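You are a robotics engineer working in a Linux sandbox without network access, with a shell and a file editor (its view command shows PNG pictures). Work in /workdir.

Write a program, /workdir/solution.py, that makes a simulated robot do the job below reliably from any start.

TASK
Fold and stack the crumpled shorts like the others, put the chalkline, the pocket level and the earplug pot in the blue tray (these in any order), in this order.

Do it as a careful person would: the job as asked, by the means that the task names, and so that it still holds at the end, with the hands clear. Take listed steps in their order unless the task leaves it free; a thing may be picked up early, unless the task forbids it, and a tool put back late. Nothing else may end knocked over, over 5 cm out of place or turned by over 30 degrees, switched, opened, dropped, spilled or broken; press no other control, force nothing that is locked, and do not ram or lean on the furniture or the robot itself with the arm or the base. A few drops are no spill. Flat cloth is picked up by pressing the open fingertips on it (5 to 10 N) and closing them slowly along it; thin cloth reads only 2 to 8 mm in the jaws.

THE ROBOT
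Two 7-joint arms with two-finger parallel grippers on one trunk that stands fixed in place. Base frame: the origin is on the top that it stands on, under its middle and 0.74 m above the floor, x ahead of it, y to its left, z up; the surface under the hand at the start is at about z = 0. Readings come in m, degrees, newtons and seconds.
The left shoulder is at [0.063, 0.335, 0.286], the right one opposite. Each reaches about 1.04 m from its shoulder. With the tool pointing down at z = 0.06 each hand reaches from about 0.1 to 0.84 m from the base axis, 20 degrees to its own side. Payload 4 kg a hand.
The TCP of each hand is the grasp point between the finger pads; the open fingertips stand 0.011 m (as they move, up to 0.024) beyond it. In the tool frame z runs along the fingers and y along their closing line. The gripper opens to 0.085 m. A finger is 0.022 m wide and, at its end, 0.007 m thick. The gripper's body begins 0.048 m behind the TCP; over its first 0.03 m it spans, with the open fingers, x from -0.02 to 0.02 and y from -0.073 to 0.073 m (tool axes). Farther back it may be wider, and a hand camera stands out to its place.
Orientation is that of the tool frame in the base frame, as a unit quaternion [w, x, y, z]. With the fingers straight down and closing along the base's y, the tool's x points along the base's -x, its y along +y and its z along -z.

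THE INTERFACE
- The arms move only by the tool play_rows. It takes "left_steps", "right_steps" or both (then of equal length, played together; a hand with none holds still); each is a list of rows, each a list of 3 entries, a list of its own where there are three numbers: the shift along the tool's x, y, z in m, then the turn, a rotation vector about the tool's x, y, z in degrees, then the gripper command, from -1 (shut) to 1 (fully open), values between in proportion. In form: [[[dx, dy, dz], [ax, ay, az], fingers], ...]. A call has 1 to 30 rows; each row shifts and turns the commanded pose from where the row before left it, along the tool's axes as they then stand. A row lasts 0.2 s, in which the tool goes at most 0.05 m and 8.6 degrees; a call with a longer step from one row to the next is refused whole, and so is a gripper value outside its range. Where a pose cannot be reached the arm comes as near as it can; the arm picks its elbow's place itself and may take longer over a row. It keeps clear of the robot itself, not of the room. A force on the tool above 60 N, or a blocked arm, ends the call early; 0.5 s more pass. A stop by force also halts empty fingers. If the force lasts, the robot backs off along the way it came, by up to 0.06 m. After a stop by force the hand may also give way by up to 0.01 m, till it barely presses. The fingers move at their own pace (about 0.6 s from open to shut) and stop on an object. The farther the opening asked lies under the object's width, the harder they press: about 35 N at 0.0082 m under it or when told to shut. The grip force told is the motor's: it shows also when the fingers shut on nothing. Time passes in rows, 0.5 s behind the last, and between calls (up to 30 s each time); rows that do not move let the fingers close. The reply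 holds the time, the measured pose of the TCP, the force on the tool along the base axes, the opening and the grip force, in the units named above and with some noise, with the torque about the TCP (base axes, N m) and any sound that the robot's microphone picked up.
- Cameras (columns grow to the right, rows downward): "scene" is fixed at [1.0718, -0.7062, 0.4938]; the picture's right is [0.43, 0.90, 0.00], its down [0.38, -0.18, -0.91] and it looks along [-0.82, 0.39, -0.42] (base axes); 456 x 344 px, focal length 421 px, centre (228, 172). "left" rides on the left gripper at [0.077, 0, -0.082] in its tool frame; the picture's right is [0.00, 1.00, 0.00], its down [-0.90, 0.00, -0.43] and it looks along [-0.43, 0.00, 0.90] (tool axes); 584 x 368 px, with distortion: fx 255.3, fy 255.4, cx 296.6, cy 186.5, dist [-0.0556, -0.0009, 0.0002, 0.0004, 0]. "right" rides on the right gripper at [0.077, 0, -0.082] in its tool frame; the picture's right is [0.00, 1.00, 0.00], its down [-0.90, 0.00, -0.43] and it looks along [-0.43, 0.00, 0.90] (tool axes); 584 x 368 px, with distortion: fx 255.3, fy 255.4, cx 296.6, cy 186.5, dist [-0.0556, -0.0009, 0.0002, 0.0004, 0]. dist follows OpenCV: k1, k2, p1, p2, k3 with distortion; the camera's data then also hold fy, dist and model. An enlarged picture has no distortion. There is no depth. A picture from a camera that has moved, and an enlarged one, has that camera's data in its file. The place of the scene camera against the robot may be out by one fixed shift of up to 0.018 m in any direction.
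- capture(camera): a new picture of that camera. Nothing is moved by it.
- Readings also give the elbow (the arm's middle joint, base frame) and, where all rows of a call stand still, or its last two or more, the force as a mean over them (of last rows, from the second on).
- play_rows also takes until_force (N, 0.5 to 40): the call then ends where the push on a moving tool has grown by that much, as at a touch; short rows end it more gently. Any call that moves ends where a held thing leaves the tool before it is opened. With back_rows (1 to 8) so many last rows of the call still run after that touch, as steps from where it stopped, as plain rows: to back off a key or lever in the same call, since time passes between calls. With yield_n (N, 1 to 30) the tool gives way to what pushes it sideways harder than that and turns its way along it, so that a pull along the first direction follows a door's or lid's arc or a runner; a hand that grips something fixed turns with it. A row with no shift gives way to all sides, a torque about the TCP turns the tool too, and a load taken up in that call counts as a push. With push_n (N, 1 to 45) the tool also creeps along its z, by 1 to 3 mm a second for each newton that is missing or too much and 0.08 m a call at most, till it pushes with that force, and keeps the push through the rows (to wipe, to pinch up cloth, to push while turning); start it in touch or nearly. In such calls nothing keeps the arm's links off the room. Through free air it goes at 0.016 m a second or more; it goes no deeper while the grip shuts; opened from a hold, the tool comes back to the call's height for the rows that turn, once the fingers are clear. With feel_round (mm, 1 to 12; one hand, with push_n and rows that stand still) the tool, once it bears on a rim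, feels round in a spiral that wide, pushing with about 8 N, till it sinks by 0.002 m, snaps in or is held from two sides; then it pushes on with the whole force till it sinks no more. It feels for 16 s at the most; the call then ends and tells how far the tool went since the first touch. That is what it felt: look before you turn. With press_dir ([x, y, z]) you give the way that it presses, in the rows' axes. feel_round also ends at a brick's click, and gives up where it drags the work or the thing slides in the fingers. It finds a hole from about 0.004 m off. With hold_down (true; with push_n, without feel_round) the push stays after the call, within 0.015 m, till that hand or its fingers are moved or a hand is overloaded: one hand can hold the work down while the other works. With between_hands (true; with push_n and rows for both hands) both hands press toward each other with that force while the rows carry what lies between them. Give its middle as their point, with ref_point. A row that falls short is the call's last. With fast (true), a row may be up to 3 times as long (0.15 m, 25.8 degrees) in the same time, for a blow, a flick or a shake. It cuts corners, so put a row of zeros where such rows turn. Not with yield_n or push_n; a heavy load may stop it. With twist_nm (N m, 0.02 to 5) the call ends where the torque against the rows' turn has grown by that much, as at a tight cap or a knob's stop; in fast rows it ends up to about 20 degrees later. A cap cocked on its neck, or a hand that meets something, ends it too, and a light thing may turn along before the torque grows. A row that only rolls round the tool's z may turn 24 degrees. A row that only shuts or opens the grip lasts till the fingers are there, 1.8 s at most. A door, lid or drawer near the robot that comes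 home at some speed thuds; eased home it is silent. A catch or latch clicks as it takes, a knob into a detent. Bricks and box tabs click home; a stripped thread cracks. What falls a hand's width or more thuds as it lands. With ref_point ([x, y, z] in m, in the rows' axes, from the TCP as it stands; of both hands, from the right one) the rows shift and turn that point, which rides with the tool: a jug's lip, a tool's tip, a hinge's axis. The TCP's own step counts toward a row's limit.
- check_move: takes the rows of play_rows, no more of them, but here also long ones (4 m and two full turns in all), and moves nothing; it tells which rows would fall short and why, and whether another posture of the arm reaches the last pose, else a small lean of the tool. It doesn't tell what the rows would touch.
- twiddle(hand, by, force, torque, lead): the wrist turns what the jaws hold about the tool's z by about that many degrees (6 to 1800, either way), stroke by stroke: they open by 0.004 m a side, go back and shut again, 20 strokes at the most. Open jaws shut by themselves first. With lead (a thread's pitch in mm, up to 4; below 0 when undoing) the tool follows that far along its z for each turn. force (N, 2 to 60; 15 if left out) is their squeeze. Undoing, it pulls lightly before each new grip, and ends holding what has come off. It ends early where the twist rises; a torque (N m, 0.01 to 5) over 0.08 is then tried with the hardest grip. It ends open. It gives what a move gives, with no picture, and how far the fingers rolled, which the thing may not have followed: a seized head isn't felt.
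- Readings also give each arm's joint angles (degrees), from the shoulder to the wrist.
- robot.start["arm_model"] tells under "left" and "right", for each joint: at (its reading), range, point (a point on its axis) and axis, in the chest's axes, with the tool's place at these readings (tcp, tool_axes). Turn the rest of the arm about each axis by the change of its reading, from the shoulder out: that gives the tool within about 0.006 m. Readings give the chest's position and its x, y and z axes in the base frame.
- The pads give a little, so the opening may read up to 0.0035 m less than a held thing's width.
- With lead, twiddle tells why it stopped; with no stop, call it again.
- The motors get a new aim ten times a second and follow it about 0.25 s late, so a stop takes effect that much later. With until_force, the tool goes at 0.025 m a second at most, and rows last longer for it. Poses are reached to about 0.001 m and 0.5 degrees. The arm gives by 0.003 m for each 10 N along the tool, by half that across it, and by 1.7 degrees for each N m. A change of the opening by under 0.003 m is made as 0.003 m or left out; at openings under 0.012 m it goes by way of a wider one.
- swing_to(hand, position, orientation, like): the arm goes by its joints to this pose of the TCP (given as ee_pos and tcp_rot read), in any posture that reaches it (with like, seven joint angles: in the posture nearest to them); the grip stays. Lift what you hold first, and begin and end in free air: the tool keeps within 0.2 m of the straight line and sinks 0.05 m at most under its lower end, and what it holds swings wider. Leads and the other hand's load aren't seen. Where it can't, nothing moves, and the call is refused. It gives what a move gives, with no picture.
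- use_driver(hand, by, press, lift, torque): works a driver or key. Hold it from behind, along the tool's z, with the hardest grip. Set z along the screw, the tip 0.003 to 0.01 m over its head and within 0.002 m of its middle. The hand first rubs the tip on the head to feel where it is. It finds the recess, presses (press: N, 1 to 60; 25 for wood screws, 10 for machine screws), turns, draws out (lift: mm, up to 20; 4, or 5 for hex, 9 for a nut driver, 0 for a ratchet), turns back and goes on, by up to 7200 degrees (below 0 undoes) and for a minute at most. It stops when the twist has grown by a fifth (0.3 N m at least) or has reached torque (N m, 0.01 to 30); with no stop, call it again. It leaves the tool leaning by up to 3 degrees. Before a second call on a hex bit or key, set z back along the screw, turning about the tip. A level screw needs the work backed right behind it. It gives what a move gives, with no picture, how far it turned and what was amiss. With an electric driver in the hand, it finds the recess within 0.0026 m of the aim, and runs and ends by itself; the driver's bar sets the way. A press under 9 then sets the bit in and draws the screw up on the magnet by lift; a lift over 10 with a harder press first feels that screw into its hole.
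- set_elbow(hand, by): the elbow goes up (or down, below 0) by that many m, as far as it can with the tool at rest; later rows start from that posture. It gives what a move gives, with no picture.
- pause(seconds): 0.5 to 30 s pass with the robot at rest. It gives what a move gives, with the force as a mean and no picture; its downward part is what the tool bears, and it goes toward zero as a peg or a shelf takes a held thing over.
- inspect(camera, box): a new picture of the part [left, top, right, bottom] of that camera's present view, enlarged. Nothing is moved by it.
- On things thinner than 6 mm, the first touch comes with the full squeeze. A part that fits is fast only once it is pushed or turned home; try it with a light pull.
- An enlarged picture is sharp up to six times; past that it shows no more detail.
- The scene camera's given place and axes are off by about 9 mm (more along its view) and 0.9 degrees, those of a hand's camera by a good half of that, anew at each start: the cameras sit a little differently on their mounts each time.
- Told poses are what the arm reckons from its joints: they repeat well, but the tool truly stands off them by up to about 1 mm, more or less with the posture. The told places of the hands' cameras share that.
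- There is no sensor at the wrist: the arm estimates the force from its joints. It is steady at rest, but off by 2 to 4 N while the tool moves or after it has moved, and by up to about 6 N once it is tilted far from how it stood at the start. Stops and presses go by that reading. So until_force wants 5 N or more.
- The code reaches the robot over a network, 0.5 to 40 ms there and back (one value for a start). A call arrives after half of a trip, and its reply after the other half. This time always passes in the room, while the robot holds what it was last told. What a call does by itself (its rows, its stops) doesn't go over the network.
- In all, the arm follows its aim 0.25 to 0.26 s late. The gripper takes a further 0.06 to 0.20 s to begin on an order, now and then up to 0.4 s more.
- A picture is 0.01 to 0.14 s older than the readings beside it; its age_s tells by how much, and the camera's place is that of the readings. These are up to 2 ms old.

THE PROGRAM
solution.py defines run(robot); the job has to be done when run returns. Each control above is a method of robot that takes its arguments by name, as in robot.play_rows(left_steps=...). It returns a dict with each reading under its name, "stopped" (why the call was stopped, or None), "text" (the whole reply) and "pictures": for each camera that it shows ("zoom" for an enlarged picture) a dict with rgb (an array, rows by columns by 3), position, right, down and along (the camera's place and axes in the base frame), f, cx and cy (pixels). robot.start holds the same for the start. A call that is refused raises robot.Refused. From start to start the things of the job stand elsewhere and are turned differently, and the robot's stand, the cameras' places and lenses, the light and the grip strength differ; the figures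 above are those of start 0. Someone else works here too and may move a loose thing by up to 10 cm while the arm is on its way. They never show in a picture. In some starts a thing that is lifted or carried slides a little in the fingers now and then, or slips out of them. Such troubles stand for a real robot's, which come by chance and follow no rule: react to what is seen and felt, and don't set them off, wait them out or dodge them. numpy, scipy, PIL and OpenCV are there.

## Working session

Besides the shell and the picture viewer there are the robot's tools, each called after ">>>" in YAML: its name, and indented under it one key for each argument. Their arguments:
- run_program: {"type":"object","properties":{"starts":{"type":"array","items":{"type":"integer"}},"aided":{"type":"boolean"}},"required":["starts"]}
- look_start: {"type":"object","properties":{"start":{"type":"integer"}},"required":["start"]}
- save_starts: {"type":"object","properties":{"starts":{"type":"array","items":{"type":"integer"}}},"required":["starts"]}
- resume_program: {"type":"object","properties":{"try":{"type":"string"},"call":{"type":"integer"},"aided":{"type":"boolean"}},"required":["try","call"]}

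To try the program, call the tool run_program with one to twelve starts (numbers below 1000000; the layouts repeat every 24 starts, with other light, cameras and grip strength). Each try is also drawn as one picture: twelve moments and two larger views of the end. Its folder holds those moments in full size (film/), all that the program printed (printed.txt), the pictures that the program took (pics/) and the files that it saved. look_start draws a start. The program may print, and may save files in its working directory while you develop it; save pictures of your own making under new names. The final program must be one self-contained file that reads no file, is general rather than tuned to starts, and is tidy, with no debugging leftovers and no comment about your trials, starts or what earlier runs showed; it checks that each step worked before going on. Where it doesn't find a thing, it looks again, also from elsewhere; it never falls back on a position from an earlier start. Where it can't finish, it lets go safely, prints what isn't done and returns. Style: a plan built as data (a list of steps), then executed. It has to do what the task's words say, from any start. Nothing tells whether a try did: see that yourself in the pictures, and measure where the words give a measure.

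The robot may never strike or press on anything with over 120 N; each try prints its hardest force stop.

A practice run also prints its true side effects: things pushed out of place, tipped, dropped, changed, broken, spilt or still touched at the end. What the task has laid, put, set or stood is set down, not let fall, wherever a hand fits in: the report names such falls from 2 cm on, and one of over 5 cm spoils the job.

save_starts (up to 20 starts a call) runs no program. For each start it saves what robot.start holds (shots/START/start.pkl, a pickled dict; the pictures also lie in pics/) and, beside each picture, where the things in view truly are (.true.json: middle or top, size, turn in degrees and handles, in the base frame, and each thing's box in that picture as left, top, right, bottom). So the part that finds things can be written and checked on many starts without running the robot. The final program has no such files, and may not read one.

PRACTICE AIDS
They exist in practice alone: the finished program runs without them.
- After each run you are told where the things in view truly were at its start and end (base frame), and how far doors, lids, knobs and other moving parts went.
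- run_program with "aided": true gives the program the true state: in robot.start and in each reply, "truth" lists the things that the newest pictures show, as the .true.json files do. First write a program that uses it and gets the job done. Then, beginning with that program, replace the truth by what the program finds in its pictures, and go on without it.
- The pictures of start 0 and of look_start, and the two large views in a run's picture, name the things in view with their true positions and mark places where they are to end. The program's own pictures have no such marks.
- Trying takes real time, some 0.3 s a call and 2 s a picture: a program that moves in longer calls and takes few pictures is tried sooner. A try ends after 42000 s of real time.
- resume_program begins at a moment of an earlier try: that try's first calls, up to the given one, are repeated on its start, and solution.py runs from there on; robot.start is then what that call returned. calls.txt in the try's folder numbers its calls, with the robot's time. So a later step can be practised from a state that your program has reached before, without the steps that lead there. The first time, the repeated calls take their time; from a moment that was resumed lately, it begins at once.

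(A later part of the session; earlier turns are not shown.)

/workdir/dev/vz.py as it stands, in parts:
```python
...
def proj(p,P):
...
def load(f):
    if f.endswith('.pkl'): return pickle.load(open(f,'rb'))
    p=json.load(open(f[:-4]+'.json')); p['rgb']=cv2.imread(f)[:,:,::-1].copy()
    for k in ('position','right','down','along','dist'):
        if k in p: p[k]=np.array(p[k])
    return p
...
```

View /workdir/v/a.png

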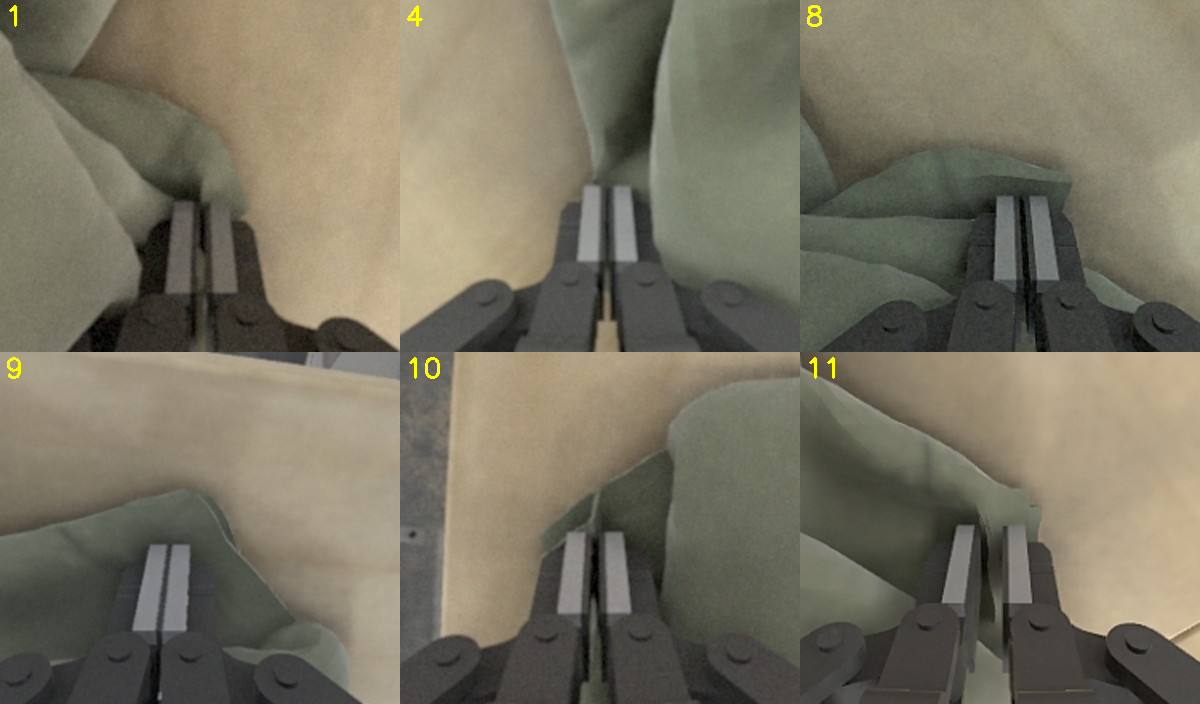

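```bash
cd /workdir; cat > t.py <<'E'
import sys; sys.path.insert(0,'dev')
from vz import *
np.set_printoptions(precision=2,suppress=True,linewidth=200)
def samp(p,P):
    U,V=proj(p,np.array(P)); U=int(U);V=int(V)
    if not(3<U<580 and 3<V<215): return None
    return np.log(p['rgb'][V-3:V+4,U-3:U+4].reshape(-1,3).mean(0)+1)
f=lambda c:np.array([c[0]-c[1],c[2]-c[1],c[1]])
for s in range(24):
    d=pickle.load(open(f'shots/{s}/start.pkl','rb'))
    t={x['name']+str(x.get('centre',[0,0,0])[2]>0.02 and x['name'][0]=='f' or ''):x for x in json.load(open(f'shots/{s}/pics/000_scene.true.json'))['things']}
    P=np.array(t['folded green shortsTrue']['centre']); Hc=np.array(t['green work shorts']['centre'])
    L=d['pictures']['left']; R=d['pictures']['right']
    wl=f(samp(L,[P[0]-.05,P[1]-0.3,0])); wr=f(samp(R,[P[0]-.05,P[1]-0.55,0]))
    g=lambda p,q,w:(f(samp(p,q))-w if samp(p,q) is not None else '-')
    fl=f(np.log(R['rgb'][60:100,10:40].reshape(-1,3).mean(0)+1))-wr
    print(s,'wood',wl,wr,'pile',g(L,P+[-.03,-.03,0],wl),'heap',g(R,Hc+[-.02,0.03,0.03],wr),'board',g(L,[P[0]-0.19,P[1]-0.12,0.009],wl),'floor',fl,'fing',f(np.log(L['rgb'][330:350,60:120].reshape(-1,3).mean(0)+1))-wl)
E
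python3 t.py
```

```text
0 wood [ 0.13 -0.24  4.82] [ 0.11 -0.31  5.01] pile [-0.18  0.05 -0.48] heap [-0.19  0.08 -0.51] board [-0.31  0.21 -0.27] floor [-0.16  0.27 -0.99] fing [-0.14  0.28 -1.53]
1 wood [ 0.23 -0.39  4.82] [ 0.17 -0.35  4.95] pile [-0.15  0.03 -0.49] heap - board [-0.27  0.21 -0.22] floor [-0.13  0.25 -0.97] fing [-0.08  0.24 -1.26]
2 wood [ 0.15 -0.32  4.78] [ 0.13 -0.32  4.76] pile [-0.17  0.03 -0.56] heap [-0.2   0.09 -0.35] board [-0.2   0.16 -0.24] floor [-0.14  0.23 -0.72] fing [-0.13  0.24 -1.37]
3 wood [ 0.12 -0.29  4.84] [ 0.15 -0.35  4.71] pile [-0.17  0.04 -0.51] heap - board [-0.24  0.19 -0.5 ] floor [-0.1   0.17 -0.33] fing [-0.15  0.27 -1.2 ]
4 wood [ 0.17 -0.36  5.02] [ 0.13 -0.35  4.89] pile [-0.15  0.01 -0.67] heap - board [-0.25  0.18 -0.63] floor [-0.17  0.3  -0.81] fing [-0.11  0.26 -1.12]
5 wood [ 0.2  -0.31  4.84] [ 0.19 -0.36  4.67] pile [-0.17  0.04 -0.54] heap [-0.21  0.11 -0.5 ] board [-0.19  0.17 -0.29] floor [ 0.    0.03 -0.09] fing [-0.01  0.05 -1.  ]
6 wood [ 0.18 -0.34  4.86] [ 0.25 -0.41  4.68] pile [-0.16  0.04 -0.47] heap [-0.18  0.09 -0.34] board [-0.3   0.24 -0.59] floor [-0.01  0.03  0.05] fing [-0.1  0.2 -1.1]
7 wood [ 0.14 -0.29  4.75] [ 0.18 -0.4   4.8 ] pile [-0.18  0.03 -0.56] heap [-0.15  0.05 -0.15] board [-0.01  0.01 -0.34] floor [-0.03  0.05 -0.2 ] fing [-0.12  0.24 -1.24]
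8 wood [ 0.16 -0.34  4.94] [ 0.06 -0.28  5.07] pile [-0.16  0.04 -0.55] heap [-0.16  0.05 -0.53] board [-0.24  0.2  -0.54] floor [-0.16  0.26 -0.98] fing [-0.09  0.23 -1.55]
9 wood [ 0.12 -0.24  4.85] [ 0.1  -0.23  4.89] pile [-0.16  0.05 -0.54] heap [-0.17  0.05 -0.48] board - floor [-0.15  0.26 -0.86] fing [-0.1   0.24 -1.63]
10 wood [ 0.21 -0.34  4.7 ] [ 0.16 -0.33  4.84] pile [-0.18  0.04 -0.56] heap [-0.2   0.11 -0.38] board [-0.19  0.21 -0.41] floor [-0.16  0.3  -0.79] fing [-0.11  0.27 -1.4 ]
11 wood [ 0.14 -0.3   4.91] [ 0.18 -0.35  4.92] pile [-0.16  0.04 -0.63] heap [-0.2   0.11 -0.38] board [-0.26  0.2  -0.58] floor [-0.02  0.04  0.01] fing [-0.12  0.27 -1.51]
12 wood [ 0.2  -0.32  4.74] [ 0.2  -0.35  5.09] pile [-0.18  0.04 -0.59] heap [-0.18  0.08 -0.68] board [-0.01  0.02 -0.05] floor [-0.02  0.04 -0.55] fing [-0.11  0.22 -1.63]
13 wood [ 0.14 -0.26  4.94] [ 0.13 -0.28  5.33] pile [-0.16  0.03 -0.6 ] heap [-0.17  0.07 -0.56] board [-0.24  0.19 -0.32] floor [-0.14  0.25 -0.8 ] fing [-0.11  0.25 -1.4 ]
14 wood [ 0.18 -0.32  4.79] [ 0.17 -0.34  4.7 ] pile [-0.18  0.02 -0.57] heap [-0.21  0.09 -0.41] board [-0.28  0.19 -0.34] floor [-0.01  0.02  0.01] fing [-0.11  0.23 -1.2 ]
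15 wood [ 0.15 -0.24  4.82] [ 0.12 -0.3   4.82] pile [-0.18  0.03 -0.56] heap [-0.2   0.11 -0.48] board [-0.14  0.2  -0.22] floor [-0.17  0.29 -0.95] fing [-0.15  0.28 -1.21]
16 wood [ 0.17 -0.31  4.82] [ 0.21 -0.38  4.76] pile [-0.17  0.03 -0.54] heap [-0.2   0.11 -0.37] board [-0.3   0.21 -0.28] floor [-0.04  0.06 -0.11] fing [-0.13  0.25 -1.35]
17 wood [ 0.19 -0.4   4.8 ] [ 0.14 -0.38  4.9 ] pile [-0.17  0.04 -0.56] heap [-0.2   0.11 -0.52] board [-0.26  0.2  -0.38] floor [-0.1   0.19 -0.74] fing [-0.12  0.25 -1.27]
18 wood [ 0.17 -0.32  4.95] [ 0.2  -0.36  5.06] pile [-0.15  0.02 -0.56] heap [-0.19  0.11 -0.51] board [-0.23  0.19 -0.43] floor [-0.17  0.31 -0.74] fing [-0.09  0.23 -1.54]
19 wood [ 0.09 -0.25  4.87] [ 0.15 -0.33  4.94] pile [-0.17  0.06 -0.49] heap [-0.2   0.11 -0.37] board [-0.29  0.21 -0.32] floor [-0.17  0.28 -0.95] fing [-0.13  0.25 -1.41]
20 wood [-0.11 -0.19  4.93] [ 0.25 -0.43  4.84] pile [-0.19  0.05 -0.56] heap [-0.18  0.08 -0.37] board [-0.32  0.2  -0.31] floor [-0.16  0.28 -0.67] fing [-0.22  0.27 -1.5 ]
21 wood [ 0.15 -0.28  4.96] [ 0.19 -0.32  4.8 ] pile [-0.17  0.04 -0.5 ] heap [-0.18  0.08 -0.48] board - floor [-0.17  0.29 -0.51] fing [-0.1   0.23 -1.56]
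22 wood [ 0.12 -0.28  4.96] [ 0.24 -0.38  5.04] pile [-0.15  0.02 -0.6 ] heap [-0.17  0.09 -0.53] board [-0.11  0.22  0.15] floor [-0.13  0.26 -0.88] fing [-0.11  0.24 -1.37]
23 wood [ 0.14 -0.3   4.95] [ 0.17 -0.33  4.88] pile [-0.16  0.03 -0.73] heap [-0.18  0.08 -0.49] board [-0.11  0.23  0.22] floor [-0.15  0.27 -0.78] fing [-0.12  0.27 -1.15]
```

```bash
cd /workdir; cat > dev/lib1.py <<'E'
import numpy as np, cv2, pickle, time, os, re
from scipy.spatial.transform import Rotation as Rot
from scipy import ndimage as ndi
np.set_printoptions(precision=3, suppress=True, linewidth=200)
HANDS = ('left', 'right')
SHOULDER = {'left': np.array([0.063, 0.335, 0.286]), 'right': np.array([0.063, -0.335, 0.286])}
CAMERA = np.array([0.077, 0.0, -0.082])
def log(*a):
    with open('log.txt', 'a') as f: print(*a, file=f)
def unit(v): v = np.asarray(v, float); return v / (np.linalg.norm(v) + 1e-12)
def azimuth(v): return float(np.degrees(np.arctan2(v[1], v[0])))
def heading(a): return np.array([np.cos(np.radians(a)), np.sin(np.radians(a))])
def wrap(a, span=360): return (a + span / 2) % span - span / 2
def at(xy, z): return np.array([xy[0], xy[1], z], float)
def frame(yaw, lean=(0, 0)):
    tilt = Rot.from_rotvec([lean[1], -lean[0], 0], degrees=True)
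    return (tilt * Rot.from_euler('z', yaw, degrees=True)).as_matrix() @ np.diag([1.0, -1.0, -1.0])
def qmat(q): return Rot.from_quat([q[1], q[2], q[3], q[0]]).as_matrix()
def mquat(R):
    q = Rot.from_matrix(R).as_quat(); return [float(q[3]), float(q[0]), float(q[1]), float(q[2])]
def reaches(hand, p, z):
    v = p - 0.31 * z - SHOULDER[hand]; d = np.linalg.norm(v)
    if not 0.27 < d < 0.712: return False
    u = v / d; up = unit(np.array([0, 0, 1.0]) - u[2] * u)
    a = (0.421 ** 2 - 0.314 ** 2 + d * d) / (2 * d)
    fore = unit(v - a * u - np.sqrt(0.421 ** 2 - a * a) * up)
    return fore @ z > np.cos(np.radians(104))
def least_lean(hand, p, way=None):
    way = unit((p - SHOULDER[hand])[:2]) if way is None else way
    for t in np.arange(0, 100, 1.0):
        if reaches(hand, p, frame(0, way * t)[:, 2]): return way * t
    return None
def pose(hand, p, yaw, way=None):
    p = np.asarray(p, float); l = least_lean(hand, p, way)
    if l is None: log('unreachable', hand, p); l = unit((p - SHOULDER[hand])[:2]) * 75
    return (p, frame(yaw, l))
def yaw_for(hand, xy, close, prefer=None):
    """camera side for a closing direction"""
    out = azimuth(np.asarray(xy[:2]) - SHOULDER[hand][:2])
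    c = [out + wrap(close + s - out) for s in (90, -90)]
    c = [y for y in c if abs(y - out) < 150]
    return min(c, key=lambda y: abs(y - (out if prefer is None else prefer)))
def opening_cmd(w): return float(np.clip(w / 0.0425 - 1, -1, 1))
def tip(w): return float(np.interp(w, [0, 0.013, 0.025, 0.04, 0.06, 0.085], [0.024, 0.0246, 0.024, 0.0228, 0.019, 0.011]))
class Bot:
    def __init__(s, robot):
        s.r = robot; s.last = robot.start; s.k = 0
        s.grip = {h: (-1.0 if s.last[h+'_width'] < 0.012 else opening_cmd(s.last[h+'_width'])) for h in HANDS}
        s.truth = robot.start.get('truth')
    def pos(s, h): return np.array(s.last[h+'_ee_pos'], float)
    def rot(s, h): return qmat(s.last[h+'_tcp_rot'])
    def width(s, h): return s.last[h+'_width']
    def take(s, r):
        if 'left_ee_pos' in r: s.last = r
        if r.get('truth'): s.truth = r['truth']
        if r.get('stopped'): log('STOP', r['stopped'][:90])
        for k in r:
            if 'out of reach' in k: log(k[:10], r[k], s.last['left_joint angles'], s.last['right_joint angles'])
        return r
    def move(s, left=None, right=None, speed=0.24, turn=41, grip=None, settle=0, **kw):
        ways = {h: w for h, w in zip(HANDS, (left, right)) if w is not None}
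        ways = {h: ([w] if isinstance(w, tuple) else w) for h, w in ways.items()}
        if grip: s.grip.update(grip)
        pts = {h: [(s.pos(h), s.rot(h))] for h in ways}
        for h in ways:
            for p, R in ways[h]:
                pts[h].append((pts[h][-1][0] if p is None else np.array(p, float), pts[h][-1][1] if R is None else R))
        cost = [0.0]
        for i in range(len(next(iter(ways.values())))):
            cost.append(cost[-1] + max(1e-3, *[max(np.linalg.norm(q[i+1][0]-q[i][0])/(speed*0.2), np.degrees(Rot.from_matrix(q[i][1].T@q[i+1][1]).magnitude())/(turn*0.2)) for q in pts.values()]))
        n = int(np.ceil(cost[-1])); rows = {}
        from scipy.spatial.transform import Slerp
        ts = np.linspace(0, cost[-1], n+1)
        for h, q in pts.items():
            P = np.stack([np.interp(ts, cost, [x[0][j] for x in q]) for j in range(3)], 1)
            Rs = Slerp(cost, Rot.from_matrix([x[1] for x in q]))(np.clip(ts, 0, cost[-1]))
            rows[h] = [[Rs[k].inv().apply(P[k+1]-P[k]).tolist(), (Rs[k].inv()*Rs[k+1]).as_rotvec(degrees=True).tolist(), s.grip[h]] for k in range(n)]
            rows[h] += [[[0,0,0],[0,0,0],s.grip[h]]]*settle
        for a in range(0, n+settle, 30):
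            r = s.take(s.r.play_rows(**{h+'_steps': rows[h][a:a+30] for h in ways}, **kw))
            if r['stopped']: break
        for h in ways:
            e = np.linalg.norm(s.pos(h)-pts[h][-1][0])
            if e > 0.006 and not r['stopped']: log('short', h, round(e,3), s.pos(h), pts[h][-1][0])
        return r
    def fingers(s, hands, grips, **kw):
        r = s.take(s.r.play_rows(**{h+'_steps': [[[1e-4*(-1)**i,0,0],[0,0,0],float(g)] for i,g in enumerate(grips)] for h in hands}, **kw))
        for h in hands: s.grip[h] = float(grips[-1])
        return r
    def home(s, h, p, R):
        out = azimuth(p - SHOULDER[h])
        like = [-out if h == 'left' else out, 20, 0, 80, 0, 60, 0]
        r = s.take(s.r.swing_to(hand=h, position=[float(x) for x in p], orientation=mquat(R), like=like))
        log('home', h, r[h+'_joint angles'], r['time'])
    def view(s, h, cam, yaw=0, lean=(25.5, 0)):
        R = frame(yaw, lean); return (np.asarray(cam, float) - R @ CAMERA, R)
    def pic(s, cam, name=None, box=None):
        r = s.take(s.r.capture(camera=cam) if box is None else s.r.inspect(camera=cam, box=[int(x) for x in box]))
        p = r['pictures'][cam if box is None else 'zoom']
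        if name: pickle.dump((p, r.get('truth')), open(name+'.pkl','wb'))
        return p
    def pinch_pose(s, h, xy, close, opening, z0=0.0, prefer=None):
        yaw = yaw_for(h, xy, close, prefer); side = heading(yaw)
        if side @ (np.asarray(xy[:2]) - SHOULDER[h][:2]) < 0: side = -side
        l = least_lean(h, at(xy, 0.03), side)
        if l is None: log('pinch unreachable', h, xy); l = side*45
        t = np.radians(np.linalg.norm(l)); R = frame(yaw, l)
        low = tip(opening)*np.cos(t) + 0.011*np.sin(t)
        return at(np.asarray(xy[:2]) - R[:2,2]*tip(opening), z0+low), R, yaw
    def pinch(s, spots, opening=0.045, z0=0.0, push=7, n=5, clear=0.007):
        """spots: {hand: (xy, closing azimuth, preferred yaw)}"""
        g = opening_cmd(opening); P = {h: s.pinch_pose(h, v[0], v[1], opening, z0, v[2]) for h, v in spots.items()}
        s.move(**{h: [(p+[0,0,0.12]-R[:,2]*[.05,.05,0], R), (p+[0,0,0.03], R)] for h,(p,R,_) in P.items()}, grip={h:g for h in spots})
        s.move(**{h: (p+[0,0,clear], R) for h,(p,R,_) in P.items()}, speed=0.1)
        t0 = s.last['time']
        kw = {}
        r = s.fingers(list(spots), [g,g]+list(np.linspace(g,-1,n+1))[1:]+[-1,-1], push_n=push)
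        for h in spots: log('shut', h, 't %.1f dt %.1f'%(t0, r['time']-t0), 'dz %.4f'%(s.pos(h)[2]-P[h][0][2]), 'lean %.0f'%np.degrees(np.arccos(-P[h][1][2,2])), r[h+'_ft_force'], r[h+'_width'], r[h+'_grip_force'])
        return {h: P[h][2] for h in P}
    def release(s, hands, w=0.04):
        s.fingers(hands, [opening_cmd(w)]*3)
        s.move(**{h: (s.pos(h)+[0,0,0.1], None) for h in hands})
    def held(s, tag=''):
        log('held', tag, s.last['time'], [(s.width(h), s.last[h+'_grip_force'], s.last[h+'_ft_force']) for h in HANDS])
    def shorts(s):
        for x in s.truth or []:
            if 'own_corners' in x: return x
    def show(s, tag):
        x = s.shorts(); log(tag, s.last['time'], x and [x[k] for k in ('own_corners','neck','top_z','lies_open')])
def project(p, P):
    P = np.asarray(P, float) - p['position']
    a = np.maximum(P @ p['along'], 1e-3); u = P @ p['right'] / a; v = P @ p['down'] / a
    r2 = u*u + v*v; k = p.get('dist', np.zeros(5)); s = 1 + k[0]*r2 + k[1]*r2*r2
    U = (u*s + 2*k[2]*u*v + k[3]*(r2+2*u*u))*p['f'] + p['cx']; V = (v*s + k[2]*(r2+2*v*v) + 2*k[3]*u*v)*p.get('fy', p['f']) + p['cy']
    return np.where(r2 > 3, -99, U), np.where(r2 > 3, -99, V)
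def cloth_outline(p, ymax, z=0.004, res=0.002):
    xs = np.arange(0.1, 0.8, res); ys = np.arange(-1.1, ymax, res)
    X, Y = np.meshgrid(xs, ys, indexing='ij'); U, V = project(p, np.stack([X, Y, np.full_like(X, z)], -1))
    im = cv2.remap(p['rgb'], U.astype('f4'), V.astype('f4'), cv2.INTER_LINEAR)
    L = np.log(cv2.GaussianBlur(im.astype('f4'), (0,0), 1.0)+1); a = L[...,0]-L[...,1]; b = L[...,2]-L[...,1]; g = L[...,1]
    ok = g > 1; wood = ok & (g > np.percentile(g[ok], 60)) & (a - b > 0.2)
    a -= np.median(a[wood]); b -= np.median(b[wood])
    m = ndi.binary_opening(ok & (a < -0.085) & (b < 0.16) & (a+b < -0.02), iterations=2)
    lab, n = ndi.label(m); m = ndi.binary_fill_holes(lab == 1+np.argmax(np.bincount(lab.ravel())[1:]))
    c = max(cv2.findContours(m.astype('u1'), cv2.RETR_EXTERNAL, cv2.CHAIN_APPROX_NONE)[0], key=len)[:,0]
    return np.stack([xs[c[:,1]], ys[c[:,0]]], 1)
START = int(re.findall(r'start(\d+)', os.getcwd())[-1]) if 'start' in os.getcwd() else 0
def pile_of(truth): return np.array(max([x['centre'] for x in truth if x['name'].startswith('folded')], key=lambda c:c[2]))
def line(h, pts, yaws, step=0.06, n=None):
    pts = np.array(pts, float); out = []
    for i in range(len(pts)-1):
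        for f in np.linspace(0, 1, (n or 4)+1)[1:]:
            out.append(pose(h, pts[i]+(pts[i+1]-pts[i])*f, yaws[i]+(yaws[i+1]-yaws[i])*f))
    return out
E
cat > dev/e4.py <<'E'
def survey(b, P, name, y=None):
    b.move(left=[pose('left',[0.35,P[1]+0.05,0.35],0)], right=[b.view('right',[0.36,P[1]-0.5 if y is None else y,0.66],0,(24,0))], grip={'left':1,'right':1})
    p=b.pic('right',name); b.show(name); return p
def lay2(b, P, yaws, d, L, xe=0.22):
    yc=P[1]-0.47; l0=b.pos('left'); r0=b.pos('right')
    path=[(0.55,L*0.6,0.85),(0.66,L+0.05,1),(0.66,L-0.03,1),(0.55,L*0.55,1),(xe+0.12,0.08,1),(xe,0.035,1)]
    W={}
    for h,sg,p0 in (('left',1,l0),('right',-1,r0)):
        pts=[p0,p0+[0,0,0.08]]+[[x,yc+sg*d/2*f,z] for x,z,f in path]
        ye=90 if yaws[h]>0 else -90
        W[h]=line(h,pts,[yaws[h],yaws[h]]+[ye]*6)
    b.move(left=W['left'][:12],right=W['right'][:12],settle=3); b.held('up'); b.pic('scene'); b.show('hang2')
    b.move(left=W['left'][12:],right=W['right'][12:],speed=0.2); b.held('down')
    b.release(HANDS)
def run(robot):
    b = Bot(robot); P = pile_of(b.truth); v=VAR[START]
    x = b.shorts(); c = np.array(x['own_corners'][3]); m=np.array(x['centre'])
    a = wrap(azimuth(c-m)+178.1)
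    def hp(dx,dy): return c[:2]+heading(a)*dx+heading(a+90)*dy
    b.home('left',*pose('left',[0.35,P[1]+0.05,0.35],0))
    b.home('right',*b.view('right',[0.42,m[1]+0.05,0.45],0,(15,0)))
    b.pic('right','heap')
    W1,F=hp(0.006,-0.002),hp(0.012,0.088)
    if v[0]=='A':
        y=b.pinch({'right':(F,a+v[1],-90)},opening=0.04)['right']; p0=b.pos('right')
        Fe=np.array([0.40,P[1]-0.48])
        b.move(right=line('right',[p0,p0+[-0.03,0.05,0.04],at(Fe,0.06),at(Fe+[0,0.02],0.035)],[y,y,y+v[2],y+v[2]]),speed=0.2); b.held()
        b.release(['right']); Fe=b.pos('right')[:2]
    else:
        y=b.pinch({'right':(W1 if v[0]=='B' else F,a+v[1],-90)},opening=0.04)['right']; p0=b.pos('right')
        y2=y+v[2]
        b.move(right=line('right',[p0,p0+[-0.02,0.02,0.15],[0.52,P[1]-0.8,0.66],[0.52,P[1]-0.62,0.33],[0.52,P[1]-0.3,0.07],[0.52,P[1]-0.24,0.035]],[y,y,y2,y2,y2,y2])); b.held()
        b.release(['right']); Fe=b.pos('right')[:2]
    p=survey(b,P,'s1',P[1]-0.55); C=cloth_outline(p,P[1]-0.18); ctr=C.mean(0)
    k=np.array(b.shorts()['own_corners'])[:,:2]
    def tipof(q,r=0.05):
        n=C[np.linalg.norm(C-q,axis=1)<r]
        if len(n)<5: return q,unit(ctr-q)
        t=n[np.argmax((n-ctr)@unit(q-ctr))]; return t,unit(C[np.linalg.norm(C-t,axis=1)<0.05].mean(0)-t)
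    t1,d1=tipof(Fe)
    t2,d2=tipof(C[np.argmax(np.linalg.norm(C-t1,axis=1))]) if v[0]=='B' else tipof(k[3],0.03)
    log('grips',t1,azimuth(d1),t2,azimuth(d2))
    for i,q in enumerate((t1,t2,ctr)):
        U,V=project(p,at(q,0)); b.pic('right','z%d'%i,box=np.clip([U-58,V-37,U+58,V+37],0,[584,368,584,368]))
    b.move(left=pose('left',at(t1+[0,0.1],0.25),-90),right=pose('right',at(t2,0.25),-90))
    ys=b.pinch({'left':(t1+d1*0.014,0 if v[0]!='B' else 10,-90),'right':(t2+d2*0.014,azimuth(d2) if v[0]!='B' else azimuth(d2)+45,-90)},opening=0.045)
    if v[0]=='B':
        l0,r0=b.pos('left'),b.pos('right'); yl=P[1]-0.2
        W={h:line(h,[p0,p0+[0,0,0.1],[0.6,yy,0.44],[0.62,yy,0.36],[0.42,yy,0.1],[0.3,yy,0.04]],[ys[h]]*6) for h,p0,yy in (('left',l0,yl-0.03),('right',r0,yl-0.65))}
        b.move(**W); b.held(); b.release(HANDS)
    else: lay2(b,P,ys,0.265,0.5)
    p=survey(b,P,'s2')
    for i,(cx,cy) in enumerate([(235,60),(350,60),(235,135),(350,135),(235,210),(350,210)]): b.pic('right','y%d'%i,box=[cx-60,cy-38,cx+60,cy+38])
VAR={1:('A',0,0),2:('A',0,-40),3:('A',0,40),7:('A',-30,0),
     5:('B',0,0),6:('B',0,90),8:('B',0,180),13:('B',0,-50),
     10:('C',0,80),14:('C',0,140),15:('C',0,20),16:('C',0,-50)}
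E
cat dev/lib1.py dev/e4.py > solution.py; cat > t.py <<'E'
import sys; sys.path.insert(0,'dev')
from lib1 import *
for h,p in [('left',[0.66,-0.25,0.55]),('left',[0.4,-0.38,0.03]),('left',[0.4,-0.48,0.03]),('right',[0.52,-0.7,0.66]),('right',[0.5,-0.85,0.03]),('left',[0.22,-0.285,0.03])]: print(h,p,least_lean(h,np.array(p)))
R=frame(0,(24,0))
for y in (-0.55,-0.4,-0.2): print(reaches('right',np.array([0.36,y,0.66])-R@CAMERA,R[:,2]))
import vz
p,t=vz.load('runs/006_start1/d.pkl'); C=cloth_outline(p,0.0); print(C.min(0),C.max(0))
E
python3 t.py
```

```text
left [0.66, -0.25, 0.55] [ 42.141 -41.294]
left [0.4, -0.38, 0.03] [  6.395 -13.568]
left [0.4, -0.48, 0.03] [ 12.992 -31.42 ]
right [0.52, -0.7, 0.66] [ 33.599 -26.835]
right [0.5, -0.85, 0.03] [ 0. -0.]
left [0.22, -0.285, 0.03] [ 0. -0.]
True
True
True
[ 0.374 -0.652] [ 0.66  -0.048]
```

>>> run_program:
  starts: [1,2,3,7,5,6,8,13,10,14,15,16]
  aided: true

```text
start 1: the program ran to its end; ended at 73 s after 31 calls; force stops 0; side effects: none; picture: runs/007_start1/film.png
truly, at the start (base frame, m): green work shorts middle [0.576, -0.66, 0.033], its own corners (two of the hem, then the upper outer ends) [[0.624, -0.681, 0.001], [0.649, -0.566, 0.001], [0.548, -0.525, 0.003], [0.484, -0.663, 0.003]], the middle of its top edge [0.58, -0.58, 0.001], 18% lying open; chalkline middle [0.164, 0.099, 0.023], turned 167.0 degrees; blue tray top [0.269, 0.237, 0.013], turned 1.0 degrees; pocket level middle [0.277, 0.002, 0.019], turned 71.0 degrees; earplug pot middle [0.201, -0.002, 0.029], turned -107.0 degrees; folded green shorts middle [0.544, 0.194, 0.024], turned 91.0 degrees; folded green shorts middle [0.563, 0.208, 0.008], turned 89.0 degrees
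truly, at the end (base frame, m): green work shorts middle [0.422, -0.376, 0.017], its own corners (two of the hem, then the upper outer ends) [[0.585, -0.499, 0.002], [0.57, -0.348, 0.012], [0.267, -0.161, 0.006], [0.507, -0.275, 0.003]], the middle of its top edge [0.376, -0.222, 0.002], 36% lying open; chalkline middle [0.164, 0.099, 0.023], turned 167.0 degrees; blue tray top [0.269, 0.237, 0.013], turned 1.0 degrees; pocket level middle [0.277, 0.002, 0.019], turned 71.0 degrees; earplug pot middle [0.201, -0.002, 0.029], turned -107.0 degrees; blue tray middle [0.269, 0.237, 0.029], turned 1.0 degrees; pocket job board middle [0.27, 0.152, 0.005], turned 1.0 degrees; folded green shorts middle [0.544, 0.194, 0.024], turned 91.0 degrees; folded green shorts middle [0.563, 0.208, 0.008], turned 89.0 degrees

start 2: the program ran to its end; ended at 59 s after 31 calls; force stops 0; side effects: none; picture: runs/007_start2/film.png
truly, at the start (base frame, m): green work shorts middle [0.557, -0.561, 0.033], its own corners (two of the hem, then the upper outer ends) [[0.609, -0.552, 0.001], [0.564, -0.442, 0.001], [0.458, -0.466, 0.003], [0.482, -0.615, 0.003]], the middle of its top edge [0.515, -0.493, 0.001], 18% lying open; chalkline middle [0.211, 0.199, 0.023], turned 2.0 degrees; blue tray top [0.265, 0.331, 0.013], turned -4.0 degrees; pocket level middle [0.254, 0.082, 0.019], turned 32.0 degrees; earplug pot middle [0.163, 0.108, 0.029], turned 93.0 degrees; folded green shorts middle [0.544, 0.294, 0.024], turned 91.0 degrees; folded green shorts middle [0.563, 0.308, 0.008], turned 89.0 degrees; pocket job board middle [0.259, 0.246, 0.005], turned -4.0 degrees; blue tray middle [0.265, 0.331, 0.029], turned -4.0 degrees
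truly, at the end (base frame, m): green work shorts middle [0.448, -0.249, 0.017], its own corners (two of the hem, then the upper outer ends) [[0.661, -0.328, 0.004], [0.636, -0.26, 0.011], [0.339, -0.034, 0.013], [0.506, -0.131, 0.002]], the middle of its top edge [0.377, -0.088, 0.002], 37% lying open; chalkline middle [0.211, 0.199, 0.023], turned 2.0 degrees; blue tray top [0.265, 0.331, 0.013], turned -4.0 degrees; pocket level middle [0.254, 0.082, 0.019], turned 32.0 degrees; earplug pot middle [0.163, 0.108, 0.029], turned 93.0 degrees; blue tray middle [0.265, 0.331, 0.029], turned -4.0 degrees; pocket job board middle [0.259, 0.246, 0.005], turned -4.0 degrees; folded green shorts middle [0.544, 0.294, 0.024], turned 91.0 degrees; folded green shorts middle [0.563, 0.308, 0.008], turned 89.0 degrees
solution.py:118: RuntimeWarning: invalid value encountered in arccos
  for h in spots: log('shut', h, 't %.1f dt %.1f'%(t0, r['time']-t0), 'dz %.4f'%(s.pos(h)[2]-P[h][0][2]), 'lean %.0f'%np.degrees(np.arccos(-P[h][1][2,2])), r[h+'_ft_force'], r[h+'_width'], r[h+'_grip_force'])

start 3: the program ran to its end; ended at 67 s after 31 calls; force stops 0; side effects: none; picture: runs/007_start3/film.png
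truly, at the start (base frame, m): green work shorts middle [0.568, -0.73, 0.033], its own corners (two of the hem, then the upper outer ends) [[0.62, -0.727, 0.001], [0.589, -0.613, 0.001], [0.481, -0.624, 0.003], [0.487, -0.775, 0.003]], the middle of its top edge [0.534, -0.658, 0.001], 18% lying open; chalkline middle [0.169, 0.01, 0.023], turned 25.0 degrees; blue tray top [0.272, 0.138, 0.013], turned -1.0 degrees; pocket level middle [0.216, -0.11, 0.019], turned 117.0 degrees; earplug pot middle [0.336, -0.033, 0.029], turned -1.0 degrees; folded green shorts middle [0.544, 0.1, 0.024], turned 90.0 degrees; folded green shorts middle [0.564, 0.114, 0.008], turned 87.0 degrees; pocket job board middle [0.27, 0.053, 0.005], turned -1.0 degrees; blue tray middle [0.272, 0.138, 0.029], turned -1.0 degrees
truly, at the end (base frame, m): green work shorts middle [0.466, -0.374, 0.009], its own corners (two of the hem, then the upper outer ends) [[0.651, -0.567, 0.002], [0.692, -0.219, 0.002], [0.273, -0.189, 0.005], [0.255, -0.495, 0.016]], the middle of its top edge [0.267, -0.314, 0.002], 75% lying open; chalkline middle [0.169, 0.01, 0.023], turned 25.0 degrees; blue tray top [0.272, 0.138, 0.013], turned -1.0 degrees; pocket level middle [0.216, -0.11, 0.019], turned 117.0 degrees; earplug pot middle [0.336, -0.033, 0.029], turned -1.0 degrees; blue tray middle [0.272, 0.138, 0.029], turned -1.0 degrees; pocket job board middle [0.27, 0.053, 0.005], turned -1.0 degrees; folded green shorts middle [0.544, 0.1, 0.024], turned 90.0 degrees; folded green shorts middle [0.564, 0.114, 0.008], turned 87.0 degrees
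solution.py:118: RuntimeWarning: invalid value encountered in arccos
  for h in spots: log('shut', h, 't %.1f dt %.1f'%(t0, r['time']-t0), 'dz %.4f'%(s.pos(h)[2]-P[h][0][2]), 'lean %.0f'%np.degrees(np.arccos(-P[h][1][2,2])), r[h+'_ft_force'], r[h+'_width'], r[h+'_grip_force'])

start 7: the program ran to its end; ended at 73 s after 31 calls; force stops 0; side effects: none; picture: runs/007_start7/film.png
truly, at the start (base frame, m): green work shorts middle [0.499, -0.502, 0.033], its own corners (two of the hem, then the upper outer ends) [[0.549, -0.519, 0.001], [0.563, -0.402, 0.001], [0.458, -0.371, 0.003], [0.407, -0.514, 0.003]], the middle of its top edge [0.495, -0.423, 0.001], 18% lying open; chalkline middle [0.193, 0.239, 0.023], turned -97.0 degrees; blue tray top [0.26, 0.388, 0.013], turned -3.0 degrees; pocket level middle [0.219, 0.136, 0.019], turned -141.0 degrees; earplug pot middle [0.32, 0.215, 0.029], turned -3.0 degrees; folded green shorts middle [0.548, 0.335, 0.024], turned 91.0 degrees; folded green shorts middle [0.567, 0.35, 0.008], turned 88.0 degrees; pocket job board middle [0.256, 0.303, 0.005], turned -3.0 degrees; blue tray middle [0.26, 0.388, 0.029], turned -3.0 degrees
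truly, at the end (base frame, m): green work shorts middle [0.429, -0.222, 0.017], its own corners (two of the hem, then the upper outer ends) [[0.643, -0.323, 0.011], [0.539, -0.214, 0.001], [0.309, 0.011, 0.003], [0.495, -0.13, 0.001]], the middle of its top edge [0.399, -0.067, 0.002], 35% lying open; chalkline middle [0.193, 0.239, 0.023], turned -97.0 degrees; blue tray top [0.26, 0.388, 0.013], turned -3.0 degrees; pocket level middle [0.219, 0.136, 0.019], turned -141.0 degrees; earplug pot middle [0.32, 0.215, 0.029], turned -3.0 degrees; blue tray middle [0.26, 0.388, 0.029], turned -3.0 degrees; pocket job board middle [0.256, 0.303, 0.005], turned -3.0 degrees; folded green shorts middle [0.548, 0.335, 0.024], turned 91.0 degrees; folded green shorts middle [0.567, 0.35, 0.008], turned 88.0 degrees

start 5: the program ran to its end; ended at 63 s after 30 calls; force stops 0; side effects: none; picture: runs/007_start5/film.png
truly, at the start (base frame, m): green work shorts middle [0.576, -0.529, 0.033], its own corners (two of the hem, then the upper outer ends) [[0.629, -0.53, 0.001], [0.606, -0.414, 0.001], [0.497, -0.417, 0.003], [0.492, -0.568, 0.003]], the middle of its top edge [0.548, -0.454, 0.001], 18% lying open; chalkline middle [0.236, 0.243, 0.023], turned -22.0 degrees; blue tray top [0.269, 0.374, 0.013], turned -5.0 degrees; pocket level middle [0.177, 0.138, 0.019], turned -171.0 degrees; earplug pot middle [0.323, 0.199, 0.029], turned -5.0 degrees; pocket job board middle [0.262, 0.289, 0.005], turned -5.0 degrees; folded green shorts middle [0.544, 0.294, 0.024], turned 91.0 degrees
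truly, at the end (base frame, m): green work shorts middle [0.402, -0.221, 0.007], its own corners (two of the hem, then the upper outer ends) [[0.593, -0.193, 0.002], [0.343, -0.516, -0.015], [0.514, -0.192, 0.055], [0.304, 0.054, 0.005]], the middle of its top edge [0.445, -0.077, 0.006], 48% lying open; chalkline middle [0.236, 0.243, 0.023], turned -22.0 degrees; blue tray top [0.269, 0.374, 0.013], turned -5.0 degrees; pocket level middle [0.177, 0.138, 0.019], turned -171.0 degrees; earplug pot middle [0.323, 0.199, 0.029], turned -5.0 degrees; blue tray middle [0.269, 0.374, 0.029], turned -5.0 degrees; pocket job board middle [0.262, 0.289, 0.005], turned -5.0 degrees; folded green shorts middle [0.544, 0.294, 0.024], turned 91.0 degrees; folded green shorts middle [0.563, 0.308, 0.008], turned 89.0 degrees

start 6: the program ran to its end; ended at 66 s after 30 calls; force stops 0; side effects: none; picture: runs/007_start6/film.png
truly, at the start (base frame, m): green work shorts middle [0.561, -0.472, 0.033], its own corners (two of the hem, then the upper outer ends) [[0.613, -0.47, 0.001], [0.583, -0.355, 0.001], [0.474, -0.365, 0.003], [0.48, -0.517, 0.003]], the middle of its top edge [0.528, -0.4, 0.001], 18% lying open; chalkline middle [0.236, 0.21, 0.023], turned 6.0 degrees; blue tray top [0.28, 0.345, 0.013], turned 0.0 degrees; pocket level middle [0.179, 0.133, 0.019], turned -158.0 degrees; earplug pot middle [0.327, 0.192, 0.029], turned 77.0 degrees; pocket job board middle [0.28, 0.26, 0.005], turned 0.0 degrees; folded green shorts middle [0.544, 0.294, 0.024], turned 91.0 degrees; blue tray middle [0.28, 0.345, 0.029], turned 0.0 degrees; folded green shorts middle [0.563, 0.308, 0.008], turned 89.0 degrees
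truly, at the end (base frame, m): green work shorts middle [0.362, -0.244, -0.002], its own corners (two of the hem, then the upper outer ends) [[0.568, -0.194, 0.002], [0.36, -0.453, -0.176], [0.393, -0.27, 0.004], [0.275, 0.026, 0.013]], the middle of its top edge [0.261, -0.135, 0.001], 49% lying open; chalkline middle [0.236, 0.21, 0.023], turned 6.0 degrees; blue tray top [0.28, 0.345, 0.013], turned 0.0 degrees; pocket level middle [0.179, 0.133, 0.019], turned -158.0 degrees; earplug pot middle [0.327, 0.192, 0.029], turned 77.0 degrees; blue tray middle [0.28, 0.345, 0.029], turned 0.0 degrees; pocket job board middle [0.28, 0.26, 0.005], turned 0.0 degrees; folded green shorts middle [0.544, 0.294, 0.024], turned 91.0 degrees; folded green shorts middle [0.563, 0.308, 0.008], turned 89.0 degrees
solution.py:118: RuntimeWarning: invalid value encountered in arccos
  for h in spots: log('shut', h, 't %.1f dt %.1f'%(t0, r['time']-t0), 'dz %.4f'%(s.pos(h)[2]-P[h][0][2]), 'lean %.0f'%np.degrees(np.arccos(-P[h][1][2,2])), r[h+'_ft_force'], r[h+'_width'], r[h+'_grip_force'])

start 8: the program ran to its end; ended at 74 s after 30 calls; force stops 0; side effects: none; picture: runs/007_start8/film.png
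truly, at the start (base frame, m): green work shorts middle [0.561, -0.752, 0.033], its own corners (two of the hem, then the upper outer ends) [[0.61, -0.773, 0.001], [0.633, -0.657, 0.001], [0.531, -0.618, 0.003], [0.469, -0.757, 0.003]], the middle of its top edge [0.563, -0.672, 0.001], 18% lying open; chalkline middle [0.184, -0.01, 0.023], turned -29.0 degrees; blue tray top [0.224, 0.144, 0.013], turned 10.0 degrees; pocket level middle [0.289, -0.098, 0.019], turned 137.0 degrees; earplug pot middle [0.32, -0.011, 0.029], turned 10.0 degrees; folded green shorts middle [0.54, 0.101, 0.024], turned 90.0 degrees; folded green shorts middle [0.559, 0.115, 0.008], turned 88.0 degrees; pocket job board middle [0.239, 0.061, 0.005], turned 10.0 degrees
truly, at the end (base frame, m): green work shorts middle [0.41, -0.398, 0.008], its own corners (two of the hem, then the upper outer ends) [[0.594, -0.373, 0.002], [0.346, -0.717, -0.001], [0.523, -0.363, 0.048], [0.327, -0.146, 0.047]], the middle of its top edge [0.471, -0.237, 0.009], 53% lying open; chalkline middle [0.184, -0.009, 0.023], turned -29.0 degrees; blue tray top [0.224, 0.144, 0.013], turned 10.0 degrees; pocket level middle [0.287, -0.092, 0.019], turned 135.0 degrees; earplug pot middle [0.32, -0.011, 0.029], turned 10.0 degrees; blue tray middle [0.224, 0.144, 0.029], turned 10.0 degrees; pocket job board middle [0.239, 0.061, 0.005], turned 10.0 degrees; folded green shorts middle [0.54, 0.101, 0.024], turned 90.0 degrees; folded green shorts middle [0.559, 0.115, 0.008], turned 88.0 degrees
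solution.py:118: RuntimeWarning: invalid value encountered in arccos
  for h in spots: log('shut', h, 't %.1f dt %.1f'%(t0, r['time']-t0), 'dz %.4f'%(s.pos(h)[2]-P[h][0][2]), 'lean %.0f'%np.degrees(np.arccos(-P[h][1][2,2])), r[h+'_ft_force'], r[h+'_width'], r[h+'_grip_force'])

start 13: the program ran to its end; ended at 61 s after 30 calls; force stops 0; side effects: none; picture: runs/007_start13/film.png
truly, at the start (base frame, m): green work shorts middle [0.559, -0.54, 0.033], its own corners (two of the hem, then the upper outer ends) [[0.612, -0.546, 0.001], [0.599, -0.428, 0.001], [0.49, -0.422, 0.003], [0.473, -0.572, 0.003]], the middle of its top edge [0.538, -0.464, 0.001], 18% lying open; chalkline middle [0.305, 0.106, 0.023], turned 63.0 degrees; blue tray top [0.28, 0.345, 0.013], turned 0.0 degrees; pocket level middle [0.162, 0.129, 0.018], turned -153.0 degrees; earplug pot middle [0.331, 0.233, 0.029], turned 4.0 degrees; pocket job board middle [0.28, 0.26, 0.005], turned 0.0 degrees; blue tray middle [0.28, 0.345, 0.029], turned 0.0 degrees; folded green shorts middle [0.544, 0.294, 0.024], turned 91.0 degrees; folded green shorts middle [0.563, 0.308, 0.008], turned 89.0 degrees
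truly, at the end (base frame, m): green work shorts middle [0.373, -0.24, 0.001], its own corners (two of the hem, then the upper outer ends) [[0.558, -0.202, 0.002], [0.32, -0.57, -0.088], [0.506, -0.207, 0.057], [0.275, 0.043, 0.007]], the middle of its top edge [0.415, -0.082, 0.006], 48% lying open; chalkline middle [0.293, 0.114, 0.023], turned 43.0 degrees; blue tray top [0.28, 0.345, 0.013], turned 0.0 degrees; pocket level middle [0.162, 0.129, 0.018], turned -153.0 degrees; earplug pot middle [0.331, 0.233, 0.029], turned 4.0 degrees; blue tray middle [0.28, 0.345, 0.029], turned 0.0 degrees; pocket job board middle [0.28, 0.26, 0.005], turned 0.0 degrees; folded green shorts middle [0.544, 0.294, 0.024], turned 91.0 degrees; folded green shorts middle [0.563, 0.308, 0.008], turned 89.0 degrees

start 10: the program ran to its end; ended at 62 s after 32 calls; force stops 0; side effects: none; picture: runs/007_start10/film.png
truly, at the start (base frame, m): green work shorts middle [0.491, -0.586, 0.033], its own corners (two of the hem, then the upper outer ends) [[0.543, -0.598, 0.001], [0.543, -0.479, 0.001], [0.436, -0.461, 0.003], [0.402, -0.608, 0.003]], the middle of its top edge [0.478, -0.508, 0.001], 18% lying open; chalkline middle [0.219, 0.193, 0.023], turned 9.0 degrees; blue tray top [0.256, 0.33, 0.013], turned 3.0 degrees; pocket level middle [0.214, 0.086, 0.019], turned 64.0 degrees; earplug pot middle [0.333, 0.163, 0.029], turned 3.0 degrees; folded green shorts middle [0.542, 0.288, 0.024], turned 91.0 degrees; folded green shorts middle [0.561, 0.303, 0.008], turned 88.0 degrees; pocket job board middle [0.26, 0.245, 0.005], turned 3.0 degrees; blue tray middle [0.256, 0.33, 0.029], turned 3.0 degrees
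truly, at the end (base frame, m): green work shorts middle [0.521, -0.203, 0.011], its own corners (two of the hem, then the upper outer ends) [[0.679, -0.363, 0.002], [0.706, -0.022, 0.001], [0.306, -0.045, 0.022], [0.309, -0.347, 0.007]], the middle of its top edge [0.322, -0.167, 0.002], 62% lying open; chalkline middle [0.219, 0.193, 0.023], turned 9.0 degrees; blue tray top [0.256, 0.33, 0.013], turned 3.0 degrees; pocket level middle [0.214, 0.086, 0.019], turned 64.0 degrees; earplug pot middle [0.333, 0.163, 0.029], turned 3.0 degrees; blue tray middle [0.256, 0.33, 0.029], turned 3.0 degrees; pocket job board middle [0.26, 0.245, 0.005], turned 3.0 degrees; folded green shorts middle [0.542, 0.288, 0.024], turned 91.0 degrees; folded green shorts middle [0.561, 0.303, 0.008], turned 88.0 degrees

start 14: the program ran to its end; ended at 66 s after 32 calls; force stops 0; side effects: none; picture: runs/007_start14/film.png
truly, at the start (base frame, m): green work shorts middle [0.558, -0.558, 0.033], its own corners (two of the hem, then the upper outer ends) [[0.603, -0.586, 0.001], [0.643, -0.475, 0.001], [0.548, -0.421, 0.003], [0.466, -0.549, 0.003]], the middle of its top edge [0.572, -0.48, 0.001], 18% lying open; chalkline middle [0.165, 0.125, 0.023], turned -58.0 degrees; blue tray top [0.27, 0.369, 0.013], turned 2.0 degrees; pocket level middle [0.308, 0.116, 0.019], turned -100.0 degrees; earplug pot middle [0.12, 0.201, 0.02], turned 96.0 degrees; folded green shorts middle [0.544, 0.294, 0.024], turned 91.0 degrees; folded green shorts middle [0.563, 0.308, 0.008], turned 89.0 degrees; pocket job board middle [0.272, 0.284, 0.005], turned 2.0 degrees; blue tray middle [0.27, 0.369, 0.029], turned 2.0 degrees
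truly, at the end (base frame, m): green work shorts middle [0.517, -0.2, 0.012], its own corners (two of the hem, then the upper outer ends) [[0.733, -0.405, 0.003], [0.7, -0.043, 0.002], [0.332, -0.035, 0.001], [0.313, -0.325, 0.015]], the middle of its top edge [0.312, -0.155, 0.002], 61% lying open; chalkline middle [0.165, 0.125, 0.023], turned -58.0 degrees; blue tray top [0.27, 0.369, 0.013], turned 2.0 degrees; pocket level middle [0.308, 0.116, 0.019], turned -100.0 degrees; earplug pot middle [0.12, 0.201, 0.02], turned 96.0 degrees; blue tray middle [0.27, 0.369, 0.029], turned 2.0 degrees; pocket job board middle [0.272, 0.284, 0.005], turned 2.0 degrees; folded green shorts middle [0.544, 0.294, 0.024], turned 91.0 degrees; folded green shorts middle [0.563, 0.308, 0.008], turned 89.0 degrees

start 15: the program ran to its end; ended at 72 s after 31 calls; force stops 0; side effects: none; picture: runs/007_start15/film.png
truly, at the start (base frame, m): green work shorts middle [0.489, -0.587, 0.033], its own corners (two of the hem, then the upper outer ends) [[0.542, -0.591, 0.001], [0.527, -0.474, 0.001], [0.419, -0.469, 0.003], [0.403, -0.62, 0.003]], the middle of its top edge [0.466, -0.51, 0.001], 18% lying open; chalkline middle [0.215, 0.211, 0.023], turned 10.0 degrees; blue tray top [0.249, 0.348, 0.013], turned 4.0 degrees; pocket level middle [0.262, 0.099, 0.019], turned -115.0 degrees; earplug pot middle [0.329, 0.183, 0.029], turned 4.0 degrees; folded green shorts middle [0.544, 0.293, 0.024], turned 91.0 degrees; folded green shorts middle [0.563, 0.308, 0.008], turned 89.0 degrees; pocket job board middle [0.255, 0.264, 0.005], turned 4.0 degrees; blue tray middle [0.249, 0.348, 0.029], turned 4.0 degrees
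truly, at the end (base frame, m): green work shorts middle [0.484, -0.035, 0.023], its own corners (two of the hem, then the upper outer ends) [[0.615, -0.088, 0.001], [0.615, 0.059, 0.003], [0.315, 0.024, 0.002], [0.413, 0.072, 0.007]], the middle of its top edge [0.326, -0.002, 0.049], 28% lying open; chalkline middle [0.215, 0.211, 0.023], turned 10.0 degrees; blue tray top [0.249, 0.348, 0.013], turned 4.0 degrees; pocket level middle [0.262, 0.099, 0.019], turned -115.0 degrees; earplug pot middle [0.329, 0.183, 0.029], turned 4.0 degrees; blue tray middle [0.249, 0.348, 0.029], turned 4.0 degrees; pocket job board middle [0.255, 0.264, 0.005], turned 4.0 degrees; folded green shorts middle [0.544, 0.293, 0.024], turned 91.0 degrees; folded green shorts middle [0.563, 0.308, 0.008], turned 89.0 degrees
solution.py:118: RuntimeWarning: invalid value encountered in arccos
  for h in spots: log('shut', h, 't %.1f dt %.1f'%(t0, r['time']-t0), 'dz %.4f'%(s.pos(h)[2]-P[h][0][2]), 'lean %.0f'%np.degrees(np.arccos(-P[h][1][2,2])), r[h+'_ft_force'], r[h+'_width'], r[h+'_grip_force'])

start 16: the program ran to its end; ended at 62 s after 32 calls; force stops 0; side effects: none; picture: runs/007_start16/film.png
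truly, at the start (base frame, m): green work shorts middle [0.495, -0.501, 0.033], its own corners (two of the hem, then the upper outer ends) [[0.546, -0.513, 0.001], [0.548, -0.395, 0.001], [0.441, -0.375, 0.003], [0.405, -0.522, 0.003]], the middle of its top edge [0.483, -0.422, 0.001], 18% lying open; chalkline middle [0.225, 0.225, 0.023], turned 10.0 degrees; blue tray top [0.26, 0.363, 0.013], turned 4.0 degrees; pocket level middle [0.211, 0.135, 0.019], turned -116.0 degrees; earplug pot middle [0.315, 0.071, 0.02], turned -177.0 degrees; folded green shorts middle [0.544, 0.294, 0.024], turned 91.0 degrees; folded green shorts middle [0.563, 0.308, 0.008], turned 89.0 degrees; pocket job board middle [0.266, 0.278, 0.005], turned 4.0 degrees; blue tray middle [0.26, 0.363, 0.029], turned 4.0 degrees
truly, at the end (base frame, m): green work shorts middle [0.539, -0.066, 0.022], its own corners (two of the hem, then the upper outer ends) [[0.605, -0.129, 0.001], [0.665, -0.043, 0.001], [0.306, -0.152, 0.019], [0.613, -0.138, 0.052]], the middle of its top edge [0.45, -0.13, 0.012], 24% lying open; chalkline middle [0.225, 0.225, 0.023], turned 10.0 degrees; blue tray top [0.26, 0.363, 0.013], turned 4.0 degrees; pocket level middle [0.211, 0.135, 0.019], turned -116.0 degrees; earplug pot middle [0.315, 0.071, 0.02], turned -177.0 degrees; blue tray middle [0.26, 0.363, 0.029], turned 4.0 degrees; pocket job board middle [0.266, 0.278, 0.005], turned 4.0 degrees; folded green shorts middle [0.544, 0.294, 0.024], turned 91.0 degrees; folded green shorts middle [0.563, 0.308, 0.008], turned 89.0 degrees
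solution.py:118: RuntimeWarning: invalid value encountered in arccos
  for h in spots: log('shut', h, 't %.1f dt %.1f'%(t0, r['time']-t0), 'dz %.4f'%(s.pos(h)[2]-P[h][0][2]), 'lean %.0f'%np.degrees(np.arccos(-P[h][1][2,2])), r[h+'_ft_force'], r[h+'_width'], r[h+'_grip_force'])
```

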